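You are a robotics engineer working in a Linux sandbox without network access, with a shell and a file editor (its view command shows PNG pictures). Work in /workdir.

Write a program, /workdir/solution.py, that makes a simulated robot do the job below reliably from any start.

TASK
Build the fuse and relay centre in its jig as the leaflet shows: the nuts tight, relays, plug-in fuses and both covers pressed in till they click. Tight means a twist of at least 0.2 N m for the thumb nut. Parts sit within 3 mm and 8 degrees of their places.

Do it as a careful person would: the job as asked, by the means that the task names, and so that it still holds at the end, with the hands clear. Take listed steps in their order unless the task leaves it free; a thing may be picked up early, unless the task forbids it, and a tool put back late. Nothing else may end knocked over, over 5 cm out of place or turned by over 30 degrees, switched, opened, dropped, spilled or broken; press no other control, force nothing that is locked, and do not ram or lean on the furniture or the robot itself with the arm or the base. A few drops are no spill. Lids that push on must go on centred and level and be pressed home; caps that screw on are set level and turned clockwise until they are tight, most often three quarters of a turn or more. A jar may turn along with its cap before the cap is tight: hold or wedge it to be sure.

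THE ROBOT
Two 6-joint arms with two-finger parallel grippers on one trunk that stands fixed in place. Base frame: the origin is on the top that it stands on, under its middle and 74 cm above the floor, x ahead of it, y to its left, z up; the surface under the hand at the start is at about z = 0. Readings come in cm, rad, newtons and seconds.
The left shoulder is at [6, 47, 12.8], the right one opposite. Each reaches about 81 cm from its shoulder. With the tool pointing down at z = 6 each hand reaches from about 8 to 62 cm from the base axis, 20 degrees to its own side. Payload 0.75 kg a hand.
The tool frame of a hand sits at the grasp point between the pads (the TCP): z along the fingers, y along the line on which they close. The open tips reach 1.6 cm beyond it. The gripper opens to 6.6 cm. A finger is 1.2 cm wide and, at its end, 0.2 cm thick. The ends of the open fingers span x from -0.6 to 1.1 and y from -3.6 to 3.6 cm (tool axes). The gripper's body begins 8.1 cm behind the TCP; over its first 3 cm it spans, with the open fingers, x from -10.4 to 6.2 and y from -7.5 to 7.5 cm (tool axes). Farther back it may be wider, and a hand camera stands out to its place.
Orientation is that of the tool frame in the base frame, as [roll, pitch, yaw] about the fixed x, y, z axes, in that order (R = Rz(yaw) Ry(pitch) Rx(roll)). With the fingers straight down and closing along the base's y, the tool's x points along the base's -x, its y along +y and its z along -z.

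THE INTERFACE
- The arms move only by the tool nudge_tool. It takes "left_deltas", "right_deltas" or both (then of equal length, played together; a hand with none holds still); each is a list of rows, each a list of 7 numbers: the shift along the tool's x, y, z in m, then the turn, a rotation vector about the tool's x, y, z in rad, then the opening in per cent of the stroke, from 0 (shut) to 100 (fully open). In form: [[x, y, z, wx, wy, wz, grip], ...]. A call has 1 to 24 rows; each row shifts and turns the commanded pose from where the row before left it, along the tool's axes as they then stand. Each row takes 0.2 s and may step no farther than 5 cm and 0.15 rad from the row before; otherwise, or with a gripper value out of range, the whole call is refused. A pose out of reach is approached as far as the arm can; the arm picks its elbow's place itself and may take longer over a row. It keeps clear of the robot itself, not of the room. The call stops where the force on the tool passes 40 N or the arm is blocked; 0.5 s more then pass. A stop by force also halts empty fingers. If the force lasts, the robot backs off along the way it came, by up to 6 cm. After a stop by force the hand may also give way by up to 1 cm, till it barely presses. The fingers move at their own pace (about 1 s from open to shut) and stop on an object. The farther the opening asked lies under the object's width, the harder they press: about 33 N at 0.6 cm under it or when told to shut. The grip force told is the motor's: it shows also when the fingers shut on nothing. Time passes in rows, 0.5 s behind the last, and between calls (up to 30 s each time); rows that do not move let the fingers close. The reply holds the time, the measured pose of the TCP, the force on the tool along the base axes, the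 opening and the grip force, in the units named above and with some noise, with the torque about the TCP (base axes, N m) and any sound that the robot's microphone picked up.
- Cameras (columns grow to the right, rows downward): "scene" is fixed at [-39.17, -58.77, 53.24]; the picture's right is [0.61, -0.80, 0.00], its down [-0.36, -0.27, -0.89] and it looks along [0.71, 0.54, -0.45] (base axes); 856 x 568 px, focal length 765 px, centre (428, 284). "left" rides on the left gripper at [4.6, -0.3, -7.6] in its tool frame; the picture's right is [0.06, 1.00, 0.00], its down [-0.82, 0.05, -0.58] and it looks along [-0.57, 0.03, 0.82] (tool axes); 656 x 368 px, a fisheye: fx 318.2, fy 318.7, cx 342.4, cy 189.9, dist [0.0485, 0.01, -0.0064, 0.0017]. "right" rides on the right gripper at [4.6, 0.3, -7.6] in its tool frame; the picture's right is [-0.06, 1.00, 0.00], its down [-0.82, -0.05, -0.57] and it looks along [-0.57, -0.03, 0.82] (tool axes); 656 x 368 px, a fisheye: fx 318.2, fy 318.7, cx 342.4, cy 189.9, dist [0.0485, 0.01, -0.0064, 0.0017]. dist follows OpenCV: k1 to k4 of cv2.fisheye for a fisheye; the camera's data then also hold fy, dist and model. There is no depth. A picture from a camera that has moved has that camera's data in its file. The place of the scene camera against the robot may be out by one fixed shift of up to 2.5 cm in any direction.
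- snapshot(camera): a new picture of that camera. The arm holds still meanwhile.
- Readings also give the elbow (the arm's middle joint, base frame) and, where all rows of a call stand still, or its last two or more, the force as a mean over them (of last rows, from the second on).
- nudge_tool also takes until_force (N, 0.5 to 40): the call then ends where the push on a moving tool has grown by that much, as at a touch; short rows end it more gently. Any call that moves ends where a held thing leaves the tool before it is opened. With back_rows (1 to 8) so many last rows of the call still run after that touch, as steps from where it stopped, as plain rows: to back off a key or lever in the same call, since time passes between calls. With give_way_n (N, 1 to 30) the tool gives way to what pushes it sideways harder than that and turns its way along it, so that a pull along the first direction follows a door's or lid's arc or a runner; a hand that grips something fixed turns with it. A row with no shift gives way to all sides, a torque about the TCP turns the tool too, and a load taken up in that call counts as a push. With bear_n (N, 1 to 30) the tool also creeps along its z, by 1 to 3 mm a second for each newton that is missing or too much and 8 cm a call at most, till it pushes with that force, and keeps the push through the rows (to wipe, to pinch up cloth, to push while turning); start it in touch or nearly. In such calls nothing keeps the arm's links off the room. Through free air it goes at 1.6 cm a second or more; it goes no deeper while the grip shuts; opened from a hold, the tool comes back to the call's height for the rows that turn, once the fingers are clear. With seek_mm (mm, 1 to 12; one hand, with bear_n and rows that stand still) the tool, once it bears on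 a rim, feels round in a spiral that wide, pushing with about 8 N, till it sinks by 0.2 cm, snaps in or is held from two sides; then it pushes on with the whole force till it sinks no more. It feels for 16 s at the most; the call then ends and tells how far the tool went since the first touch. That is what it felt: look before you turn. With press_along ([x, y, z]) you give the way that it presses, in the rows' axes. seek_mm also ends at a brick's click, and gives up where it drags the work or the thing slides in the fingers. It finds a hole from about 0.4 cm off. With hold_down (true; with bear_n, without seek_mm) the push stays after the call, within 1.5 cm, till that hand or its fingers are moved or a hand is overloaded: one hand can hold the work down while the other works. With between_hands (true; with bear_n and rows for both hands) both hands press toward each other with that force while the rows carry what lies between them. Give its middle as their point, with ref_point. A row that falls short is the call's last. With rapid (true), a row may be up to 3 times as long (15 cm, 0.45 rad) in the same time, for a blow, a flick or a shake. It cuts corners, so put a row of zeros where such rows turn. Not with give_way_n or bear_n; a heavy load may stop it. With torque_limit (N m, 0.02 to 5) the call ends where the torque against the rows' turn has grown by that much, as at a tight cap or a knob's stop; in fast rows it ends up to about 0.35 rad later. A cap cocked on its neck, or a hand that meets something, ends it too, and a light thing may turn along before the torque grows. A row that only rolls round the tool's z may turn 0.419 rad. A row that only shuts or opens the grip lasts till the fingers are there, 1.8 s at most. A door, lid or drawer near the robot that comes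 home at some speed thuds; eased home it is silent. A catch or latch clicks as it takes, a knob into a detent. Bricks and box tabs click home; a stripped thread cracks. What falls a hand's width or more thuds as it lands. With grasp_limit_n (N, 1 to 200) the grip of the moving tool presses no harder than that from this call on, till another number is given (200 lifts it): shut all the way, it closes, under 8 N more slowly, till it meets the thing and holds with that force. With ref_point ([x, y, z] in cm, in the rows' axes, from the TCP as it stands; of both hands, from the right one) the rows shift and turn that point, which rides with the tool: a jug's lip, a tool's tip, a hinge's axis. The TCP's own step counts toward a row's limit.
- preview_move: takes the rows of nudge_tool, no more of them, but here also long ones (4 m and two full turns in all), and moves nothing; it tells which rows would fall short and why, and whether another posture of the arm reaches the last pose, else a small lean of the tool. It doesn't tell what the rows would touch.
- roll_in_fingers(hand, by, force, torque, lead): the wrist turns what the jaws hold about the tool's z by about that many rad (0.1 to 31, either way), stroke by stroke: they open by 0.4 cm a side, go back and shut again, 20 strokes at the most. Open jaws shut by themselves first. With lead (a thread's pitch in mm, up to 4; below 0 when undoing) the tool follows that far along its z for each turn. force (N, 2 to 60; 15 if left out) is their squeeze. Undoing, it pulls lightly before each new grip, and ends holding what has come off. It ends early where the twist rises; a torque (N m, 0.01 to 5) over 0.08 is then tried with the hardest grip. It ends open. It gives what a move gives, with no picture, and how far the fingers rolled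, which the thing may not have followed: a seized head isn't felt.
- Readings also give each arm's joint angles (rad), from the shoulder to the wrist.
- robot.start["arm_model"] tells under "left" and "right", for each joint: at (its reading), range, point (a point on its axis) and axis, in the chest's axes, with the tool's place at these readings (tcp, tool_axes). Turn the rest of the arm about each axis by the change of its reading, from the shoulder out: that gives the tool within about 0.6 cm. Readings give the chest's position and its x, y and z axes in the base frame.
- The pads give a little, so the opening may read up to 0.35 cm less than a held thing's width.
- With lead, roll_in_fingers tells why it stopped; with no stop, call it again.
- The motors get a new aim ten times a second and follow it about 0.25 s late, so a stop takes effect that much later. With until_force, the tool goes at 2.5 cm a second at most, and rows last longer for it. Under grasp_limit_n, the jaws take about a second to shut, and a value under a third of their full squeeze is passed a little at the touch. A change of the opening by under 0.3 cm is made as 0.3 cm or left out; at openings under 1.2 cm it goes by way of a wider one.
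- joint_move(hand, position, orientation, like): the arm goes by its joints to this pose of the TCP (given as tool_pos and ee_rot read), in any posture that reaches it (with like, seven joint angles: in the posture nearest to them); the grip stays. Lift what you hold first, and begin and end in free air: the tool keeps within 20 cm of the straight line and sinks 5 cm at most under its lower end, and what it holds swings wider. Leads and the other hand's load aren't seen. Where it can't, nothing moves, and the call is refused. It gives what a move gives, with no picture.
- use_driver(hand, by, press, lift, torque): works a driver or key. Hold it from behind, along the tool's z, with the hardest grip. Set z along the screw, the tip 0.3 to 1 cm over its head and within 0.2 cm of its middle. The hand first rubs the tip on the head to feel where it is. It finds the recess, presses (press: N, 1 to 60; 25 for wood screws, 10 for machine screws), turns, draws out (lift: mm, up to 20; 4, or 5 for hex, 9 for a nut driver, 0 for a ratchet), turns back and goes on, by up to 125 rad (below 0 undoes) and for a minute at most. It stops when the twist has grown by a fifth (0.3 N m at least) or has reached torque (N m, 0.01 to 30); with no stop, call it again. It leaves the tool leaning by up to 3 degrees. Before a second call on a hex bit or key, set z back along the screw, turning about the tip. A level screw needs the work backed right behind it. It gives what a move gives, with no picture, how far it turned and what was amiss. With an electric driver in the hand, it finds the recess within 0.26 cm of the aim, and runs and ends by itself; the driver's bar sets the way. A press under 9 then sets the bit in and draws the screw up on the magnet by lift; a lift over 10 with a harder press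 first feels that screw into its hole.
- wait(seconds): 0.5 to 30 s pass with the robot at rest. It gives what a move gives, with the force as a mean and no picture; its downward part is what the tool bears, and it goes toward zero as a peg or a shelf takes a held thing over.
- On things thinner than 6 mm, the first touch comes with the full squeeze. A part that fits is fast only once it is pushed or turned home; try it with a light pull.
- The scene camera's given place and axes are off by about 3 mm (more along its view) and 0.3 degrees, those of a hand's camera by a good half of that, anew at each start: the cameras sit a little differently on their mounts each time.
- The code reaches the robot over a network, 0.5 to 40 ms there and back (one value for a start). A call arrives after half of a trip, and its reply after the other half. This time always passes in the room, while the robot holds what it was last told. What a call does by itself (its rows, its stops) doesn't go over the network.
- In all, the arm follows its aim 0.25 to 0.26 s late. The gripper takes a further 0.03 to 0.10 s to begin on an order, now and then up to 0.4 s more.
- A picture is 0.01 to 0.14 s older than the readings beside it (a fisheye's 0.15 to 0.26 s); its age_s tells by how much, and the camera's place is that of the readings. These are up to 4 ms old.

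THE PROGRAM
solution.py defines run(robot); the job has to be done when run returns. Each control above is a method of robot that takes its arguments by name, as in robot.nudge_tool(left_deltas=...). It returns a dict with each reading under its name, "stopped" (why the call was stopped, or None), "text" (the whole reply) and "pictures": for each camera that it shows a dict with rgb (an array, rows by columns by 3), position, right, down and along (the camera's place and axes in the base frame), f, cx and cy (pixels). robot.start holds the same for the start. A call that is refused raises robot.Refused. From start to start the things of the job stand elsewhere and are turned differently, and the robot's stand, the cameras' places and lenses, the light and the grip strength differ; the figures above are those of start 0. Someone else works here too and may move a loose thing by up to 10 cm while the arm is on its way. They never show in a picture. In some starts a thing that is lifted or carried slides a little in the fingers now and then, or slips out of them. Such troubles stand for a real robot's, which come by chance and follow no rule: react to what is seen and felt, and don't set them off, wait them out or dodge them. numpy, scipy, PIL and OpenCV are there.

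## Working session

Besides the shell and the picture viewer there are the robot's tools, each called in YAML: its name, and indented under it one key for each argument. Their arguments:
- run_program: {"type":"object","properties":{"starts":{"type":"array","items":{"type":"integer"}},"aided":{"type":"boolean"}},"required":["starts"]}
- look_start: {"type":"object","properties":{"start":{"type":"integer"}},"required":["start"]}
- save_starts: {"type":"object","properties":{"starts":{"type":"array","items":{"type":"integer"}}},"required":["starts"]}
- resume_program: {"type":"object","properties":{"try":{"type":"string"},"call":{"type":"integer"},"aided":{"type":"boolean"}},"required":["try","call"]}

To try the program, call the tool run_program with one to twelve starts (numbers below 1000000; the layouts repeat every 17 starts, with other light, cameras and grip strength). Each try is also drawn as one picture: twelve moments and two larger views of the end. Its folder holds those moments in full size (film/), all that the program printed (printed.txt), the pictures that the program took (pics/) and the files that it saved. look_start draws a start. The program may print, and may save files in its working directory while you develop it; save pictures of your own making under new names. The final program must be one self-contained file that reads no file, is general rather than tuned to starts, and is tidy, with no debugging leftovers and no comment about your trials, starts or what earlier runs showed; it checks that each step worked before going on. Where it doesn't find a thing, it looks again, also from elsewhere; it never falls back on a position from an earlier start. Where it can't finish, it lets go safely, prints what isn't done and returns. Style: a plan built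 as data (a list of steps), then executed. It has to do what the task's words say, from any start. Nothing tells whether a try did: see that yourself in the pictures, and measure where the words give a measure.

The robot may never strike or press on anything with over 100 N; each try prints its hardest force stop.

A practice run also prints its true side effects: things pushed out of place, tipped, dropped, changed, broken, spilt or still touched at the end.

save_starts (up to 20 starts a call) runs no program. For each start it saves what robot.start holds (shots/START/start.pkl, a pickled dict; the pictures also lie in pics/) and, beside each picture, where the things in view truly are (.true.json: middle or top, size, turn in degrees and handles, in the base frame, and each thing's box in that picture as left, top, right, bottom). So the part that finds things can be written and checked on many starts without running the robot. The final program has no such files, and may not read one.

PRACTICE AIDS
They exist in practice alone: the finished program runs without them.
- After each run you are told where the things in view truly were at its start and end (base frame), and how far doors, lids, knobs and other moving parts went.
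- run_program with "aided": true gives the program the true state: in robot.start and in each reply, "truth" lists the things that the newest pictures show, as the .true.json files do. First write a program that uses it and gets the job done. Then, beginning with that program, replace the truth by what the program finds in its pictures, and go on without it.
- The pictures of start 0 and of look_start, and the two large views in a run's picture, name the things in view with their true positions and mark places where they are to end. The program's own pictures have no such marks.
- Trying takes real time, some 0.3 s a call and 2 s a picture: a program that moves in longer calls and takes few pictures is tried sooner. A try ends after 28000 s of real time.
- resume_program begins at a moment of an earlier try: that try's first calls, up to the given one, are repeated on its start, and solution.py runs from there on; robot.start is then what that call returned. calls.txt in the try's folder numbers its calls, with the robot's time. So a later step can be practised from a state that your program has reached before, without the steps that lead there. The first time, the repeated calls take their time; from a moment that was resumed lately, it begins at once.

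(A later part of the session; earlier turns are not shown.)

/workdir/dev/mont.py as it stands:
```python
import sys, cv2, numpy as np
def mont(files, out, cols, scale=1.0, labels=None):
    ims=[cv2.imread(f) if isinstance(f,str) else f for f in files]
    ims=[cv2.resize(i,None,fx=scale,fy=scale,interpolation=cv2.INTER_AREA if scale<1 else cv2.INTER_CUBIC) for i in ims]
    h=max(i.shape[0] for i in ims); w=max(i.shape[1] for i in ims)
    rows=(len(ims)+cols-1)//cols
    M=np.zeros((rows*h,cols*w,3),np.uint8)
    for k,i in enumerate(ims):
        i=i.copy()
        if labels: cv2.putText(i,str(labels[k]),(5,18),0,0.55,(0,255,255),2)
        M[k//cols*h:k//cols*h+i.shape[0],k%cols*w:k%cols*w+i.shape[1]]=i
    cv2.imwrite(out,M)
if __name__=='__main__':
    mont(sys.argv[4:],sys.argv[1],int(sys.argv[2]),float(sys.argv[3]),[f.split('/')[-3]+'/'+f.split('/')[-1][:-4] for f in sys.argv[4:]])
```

```bash
cd /workdir; d=$(ls -d runs/* | tail -1); ls $d $d/pics; cat $d/printed.txt | cut -c1-220
```

```text
runs/004_start0:
calls.txt
film
film.png
log.pkl
pics
printed.txt
solution.py

runs/004_start0/pics:
000_left.json
000_left.png
000_right.json
000_right.png
000_scene.json
000_scene.png
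003_left.json
003_left.png
005_left.json
005_left.png
008_left.json
008_left.png
013_left.json
013_left.png
015_left.json
015_left.png
017_left.json
017_left.png
020_left.json
020_left.png
023_right.json
023_right.png
025_right.json
025_right.png
028_right.json
028_right.png
030_right.json
030_right.png
032_right.json
032_right.png
080_right.json
080_right.png
/workdir/runs/004_start0 2
right [30, -35, 20] [30.13, -34.89, 19.39] [-0.67  1.43  0.1 ] 1.8 None [5.6, 3.1, 3.2] 1.49
left [42, 14, 15] [41.73, 14.46, 14.26] [ 0.96  1.38 -0.1 ] 3.0 None [-4.4, 5.9, -1.6] 1.04
left [46, 14, 27] [45.96, 13.93, 26.24] [ 0.73  0.4  -0.06] 4.4 None [-8.3, 6.4, -5.6] 1.18
left [42, 2, 15] [41.82, 2.34, 14.13] [1.17 1.09 0.09] 5.5 None [-6.1, 9.6, -2.4] 0.94
refused [46, 2, 27] it found no way there; nothing moved
refused [42, -9, 15] it found no way there; nothing moved
refused [46, -9, 27] it found no way there; nothing moved
left [37, 12, 12] [37.09, 11.95, 9.91] [ 1.69  1.09 -0.14] 6.9 None [7.7, -7.9, 0.4] 1.14
left [33, 12, 9] [32.95, 12.14, 7.28] [ 2.21  1.78 -0.07] 8.2 None [5.7, -5.8, -1.1] 1.08
left [31, 12, 10] [31.09, 12.14, 8.4] [1.49 1.13 0.43] 10.1 None [3.8, -5.8, -1.4] 1.49
left [36, 33, 14] [36.15, 32.94, 12.88] [ 0.68  1.31 -0.35] 11.5 None [6.5, -2.1, -0.7] 1.23
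refused [35, 0, 16] it found no way there; nothing moved
right [33, -3, 8] [32.98, -3.36, 7.32] [-0.73  0.11  0.06] 13.5 None [-7.4, -10.7, -1.2] 1.65
right [31, -2, 8] [30.89, -2.32, 5.61] [-2.17  1.53 -0.44] 15.3 None [5.0, 9.4, -0.4] 1.67
right [30, -25, 10] [30.11, -24.86, 8.89] [-1.16  1.03  0.52] 16.9 None [5.4, 5.2, -1.3] 1.37
right [20, -8, 6] [19.91, -8.6, 5.57] [-1.18  0.63 -0.26] 18.3 None [-2.0, -6.6, 1.2] 1.23
right [19, -4, 6] [18.99, -4.47, 5.45] [-0.8   0.27 -0.41] 20.2 None [-1.8, -7.7, -0.8] 1.53
still [18.99, -4.45, 5.46] [3.137, -0.014, -1.578] [-2.2, -7.3, -0.4]
still [18.99, -4.43, 5.47] [3.137, -0.014, -1.578] [-2.2, -7.1, -0.7]
still [18.99, -4.4, 5.46] [3.137, -0.014, -1.578] [-3.0, -6.7, -1.2]
still [18.99, -4.39, 5.47] [3.137, -0.014, -1.578] [-1.3, -7.7, -1.4]
[1, 0, 0] [18.99, -4.38, 5.47] [3.136, -0.012, -1.577] [-0.5, -3.0, 0.5] [1.274, 0.415, 0.0, 1.583, 0.002, 1.159, -0.293]
[1, 0, 0] [18.99, -4.38, 5.46] [3.136, -0.014, -1.576] [-0.6, 0.9, 2.0] [1.274, 0.415, 0.0, 1.583, 0.002, 1.159, -0.293]
[1, 0, 0] [18.98, -4.39, 5.45] [3.136, -0.014, -1.576] [1.0, 0.8, 1.9] [1.274, 0.415, 0.0, 1.583, 0.002, 1.159, -0.293]
[1, 0, 0] [18.95, -4.54, 5.33] [3.135, -0.018, -1.576] [2.1, 4.3, 1.8] [1.274, 0.415, 0.0, 1.588, 0.002, 1.159, -0.293]
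[1, 0, 0] [18.95, -4.62, 5.19] [3.134, -0.019, -1.574] [0.7, 3.7, 1.3] [1.274, 0.415, 0.0, 1.592, 0.002, 1.155, -0.295]
[1, 0, 0] [18.94, -4.8, 4.98] [3.133, -0.023, -1.574] [1.5, 5.0, 0.7] [1.272, 0.415, 0.0, 1.6, 0.002, 1.152, -0.297]
[-1, 0, 0] [18.94, -4.82, 4.96] [3.133, -0.023, -1.574] [0.9, 2.7, 1.6] [1.272, 0.415, 0.0, 1.6, 0.002, 1.152, -0.297]
[-1, 0, 0] [18.94, -4.81, 4.97] [3.133, -0.023, -1.574] [0.1, -1.8, -0.2] [1.272, 0.415, 0.0, 1.6, 0.002, 1.152, -0.297]
[-1, 0, 0] [18.96, -4.75, 5.02] [3.133, -0.023, -1.574] [-1.9, -5.9, -1.6] [1.272, 0.415, 0.0, 1.599, 0.002, 1.152, -0.297]
[-1, 0, 0] [18.98, -4.67, 5.1] [3.134, -0.019, -1.574] [-1.5, -6.4, -1.4] [1.272, 0.415, 0.0, 1.595, 0.002, 1.152, -0.297]
[-1, 0, 0] [18.99, -4.58, 5.25] [3.135, -0.017, -1.574] [-1.8, -7.3, -1.5] [1.272, 0.415, 0.0, 1.59, 0.002, 1.157, -0.297]
[-1, 0, 0] [19.02, -4.47, 5.38] [3.135, -0.016, -1.574] [-0.9, -7.4, -1.3] [1.272, 0.415, 0.0, 1.585, 0.002, 1.161, -0.297]
[0, 1, 0] [18.87, -4.41, 5.38] [3.134, -0.015, -1.573] [-1.4, -6.7, -1.0] [1.278, 0.415, 0.0, 1.583, 0.002, 1.161, -0.295]
[0, 1, 0] [18.88, -4.39, 5.39] [3.134, -0.015, -1.573] [-1.4, -6.3, -0.7] [1.278, 0.415, 0.0, 1.583, 0.002, 1.161, -0.293]
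[0, 1, 0] [18.71, -4.36, 5.39] [3.134, -0.015, -1.573] [-0.4, -3.5, 0.8] [1.279, 0.415, 0.0, 1.583, 0.002, 1.161, -0.291]
[0, 1, 0] [18.66, -4.33, 5.4] [3.134, -0.015, -1.573] [0.0, -1.5, 0.7] [1.281, 0.417, 0.0, 1.583, 0.002, 1.161, -0.29]
[0, 1, 0] [18.6, -4.31, 5.38] [3.134, -0.015, -1.573] [-0.7, -0.3, 0.3] [1.283, 0.417, 0.0, 1.583, 0.002, 1.161, -0.288]
[0, 1, 0] [18.54, -4.32, 5.39] [3.134, -0.015, -1.573] [0.4, -0.8, 0.7] [1.285, 0.417, 0.0, 1.583, 0.002, 1.161, -0.286]
[0, -1, 0] [18.53, -4.31, 5.38] [3.134, -0.015, -1.573] [0.1, -3.1, 0.5] [1.285, 0.417, 0.0, 1.583, 0.002, 1.161, -0.286]
[0, -1, 0] [18.53, -4.31, 5.38] [3.134, -0.015, -1.573] [-1.1, -3.9, 0.5] [1.285, 0.417, 0.0, 1.583, 0.002, 1.161, -0.286]
[0, -1, 0] [18.54, -4.3, 5.38] [3.134, -0.015, -1.573] [-0.2, -2.4, 0.2] [1.285, 0.417, 0.0, 1.583, 0.002, 1.161, -0.286]
[0, -1, 0] [18.61, -4.28, 5.38] [3.134, -0.015, -1.573] [-2.0, -4.9, -0.3] [1.283, 0.417, 0.0, 1.581, 0.002, 1.161, -0.286]
[0, -1, 0] [18.67, -4.29, 5.37] [3.135, -0.016, -1.574] [-1.7, -5.1, -0.7] [1.281, 0.417, 0.0, 1.581, 0.002, 1.161, -0.288]
[0, -1, 0] [18.82, -4.33, 5.39] [3.135, -0.016, -1.574] [-1.3, -3.0, 1.1] [1.278, 0.417, 0.0, 1.581, 0.002, 1.161, -0.291]
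[0, 0, -1] [18.83, -4.32, 5.4] [3.135, -0.016, -1.574] [-2.1, -5.3, 0.2] [1.278, 0.417, 0.0, 1.581, 0.002, 1.161, -0.291]
[0, 0, -1] [18.84, -4.35, 5.4] [3.135, -0.018, -1.574] [-2.3, -3.2, -0.7] [1.278, 0.417, 0.0, 1.58, 0.002, 1.162, -0.291]
[0, 0, -1] [18.84, -4.4, 5.41] [3.135, -0.019, -1.574] [-0.7, -2.7, -0.9] [1.278, 0.419, 0.0, 1.58, 0.002, 1.166, -0.291]
[0, 0, -1] [18.83, -4.47, 5.43] [3.133, -0.025, -1.574] [-1.0, -5.8, -1.9] [1.278, 0.419, 0.0, 1.578, 0.002, 1.173, -0.291]
[0, 0, -1] [18.83, -4.47, 5.45] [3.133, -0.025, -1.574] [-1.9, -5.0, -1.9] [1.278, 0.419, 0.0, 1.578, 0.002, 1.173, -0.291]
[0, 0, -1] [18.84, -4.48, 5.51] [3.131, -0.027, -1.574] [-1.6, -5.7, -2.2] [1.278, 0.419, 0.0, 1.576, 0.002, 1.176, -0.291]
[0, 0, 1] [18.84, -4.47, 5.53] [3.131, -0.027, -1.574] [-1.2, -3.6, -0.8] [1.278, 0.419, 0.0, 1.576, 0.002, 1.176, -0.291]
[0, 0, 1] [18.85, -4.45, 5.54] [3.133, -0.027, -1.574] [-1.9, -4.8, 0.4] [1.278, 0.419, 0.0, 1.574, 0.002, 1.176, -0.291]
[0, 0, 1] [18.86, -4.4, 5.54] [3.133, -0.024, -1.574] [-1.7, -4.7, 0.0] [1.278, 0.419, 0.0, 1.574, 0.002, 1.175, -0.291]
[0, 0, 1] [18.89, -4.34, 5.53] [3.133, -0.021, -1.574] [-0.9, -1.8, -0.4] [1.278, 0.419, 0.0, 1.574, 0.002, 1.173, -0.291]
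[0, 0, 1] [18.9, -4.29, 5.53] [3.135, -0.018, -1.574] [-1.5, -2.2, 0.4] [1.278, 0.419, 0.0, 1.574, 0.002, 1.169, -0.291]
[0, 0, 1] [18.92, -4.29, 5.54] [3.135, -0.018, -1.574] [-0.6, -0.2, 1.8] [1.278, 0.419, 0.0, 1.574, 0.002, 1.169, -0.291]
time: 50.9
left_tool_pos: [35.92, 33.05, 13.19]
left_ee_rot: [3.131, -0.372, -3.138]
left_ft_force: [0.5, -0.2, -0.6]
left_mean force: [1.44, -0.49, -0.73]
left_ft_torque: [0.04, 0.0, 0.0]
left_grip_width: 6.6
left_gripper_force: 0.0
left_joint angles: [0.363, 0.182, 0.0, 1.709, 0.12, 1.604, 0.347]
left_elbow: [16.6, 43.02, 41.2]
right_tool_pos: [18.95, -4.25, 5.48]
right_ee_rot: [3.138, -0.015, -1.572]
right_ft_force: [0.7, 2.3, 1.6]
right_mean force: [0.49, 0.33, 1.63]
right_ft_torque: [-0.14, 0.13, -0.01]
right_grip_width: 0.0
right_gripper_force: 24.0
right_joint angles: [1.278, 0.419, 0.0, 1.574, -0.002, 1.164, -0.291]
right_elbow: [11.1, -30.09, 37.8]
right joints allow a turn about the tool's z of: [3.316, -2.618]
chest position: [-0.0, 0.01, 12.79]
chest axes: [[1.0, 0.0, 0.0], [0.0, 1.0, 0.0], [0.0, 0.0, 1.0]]
```

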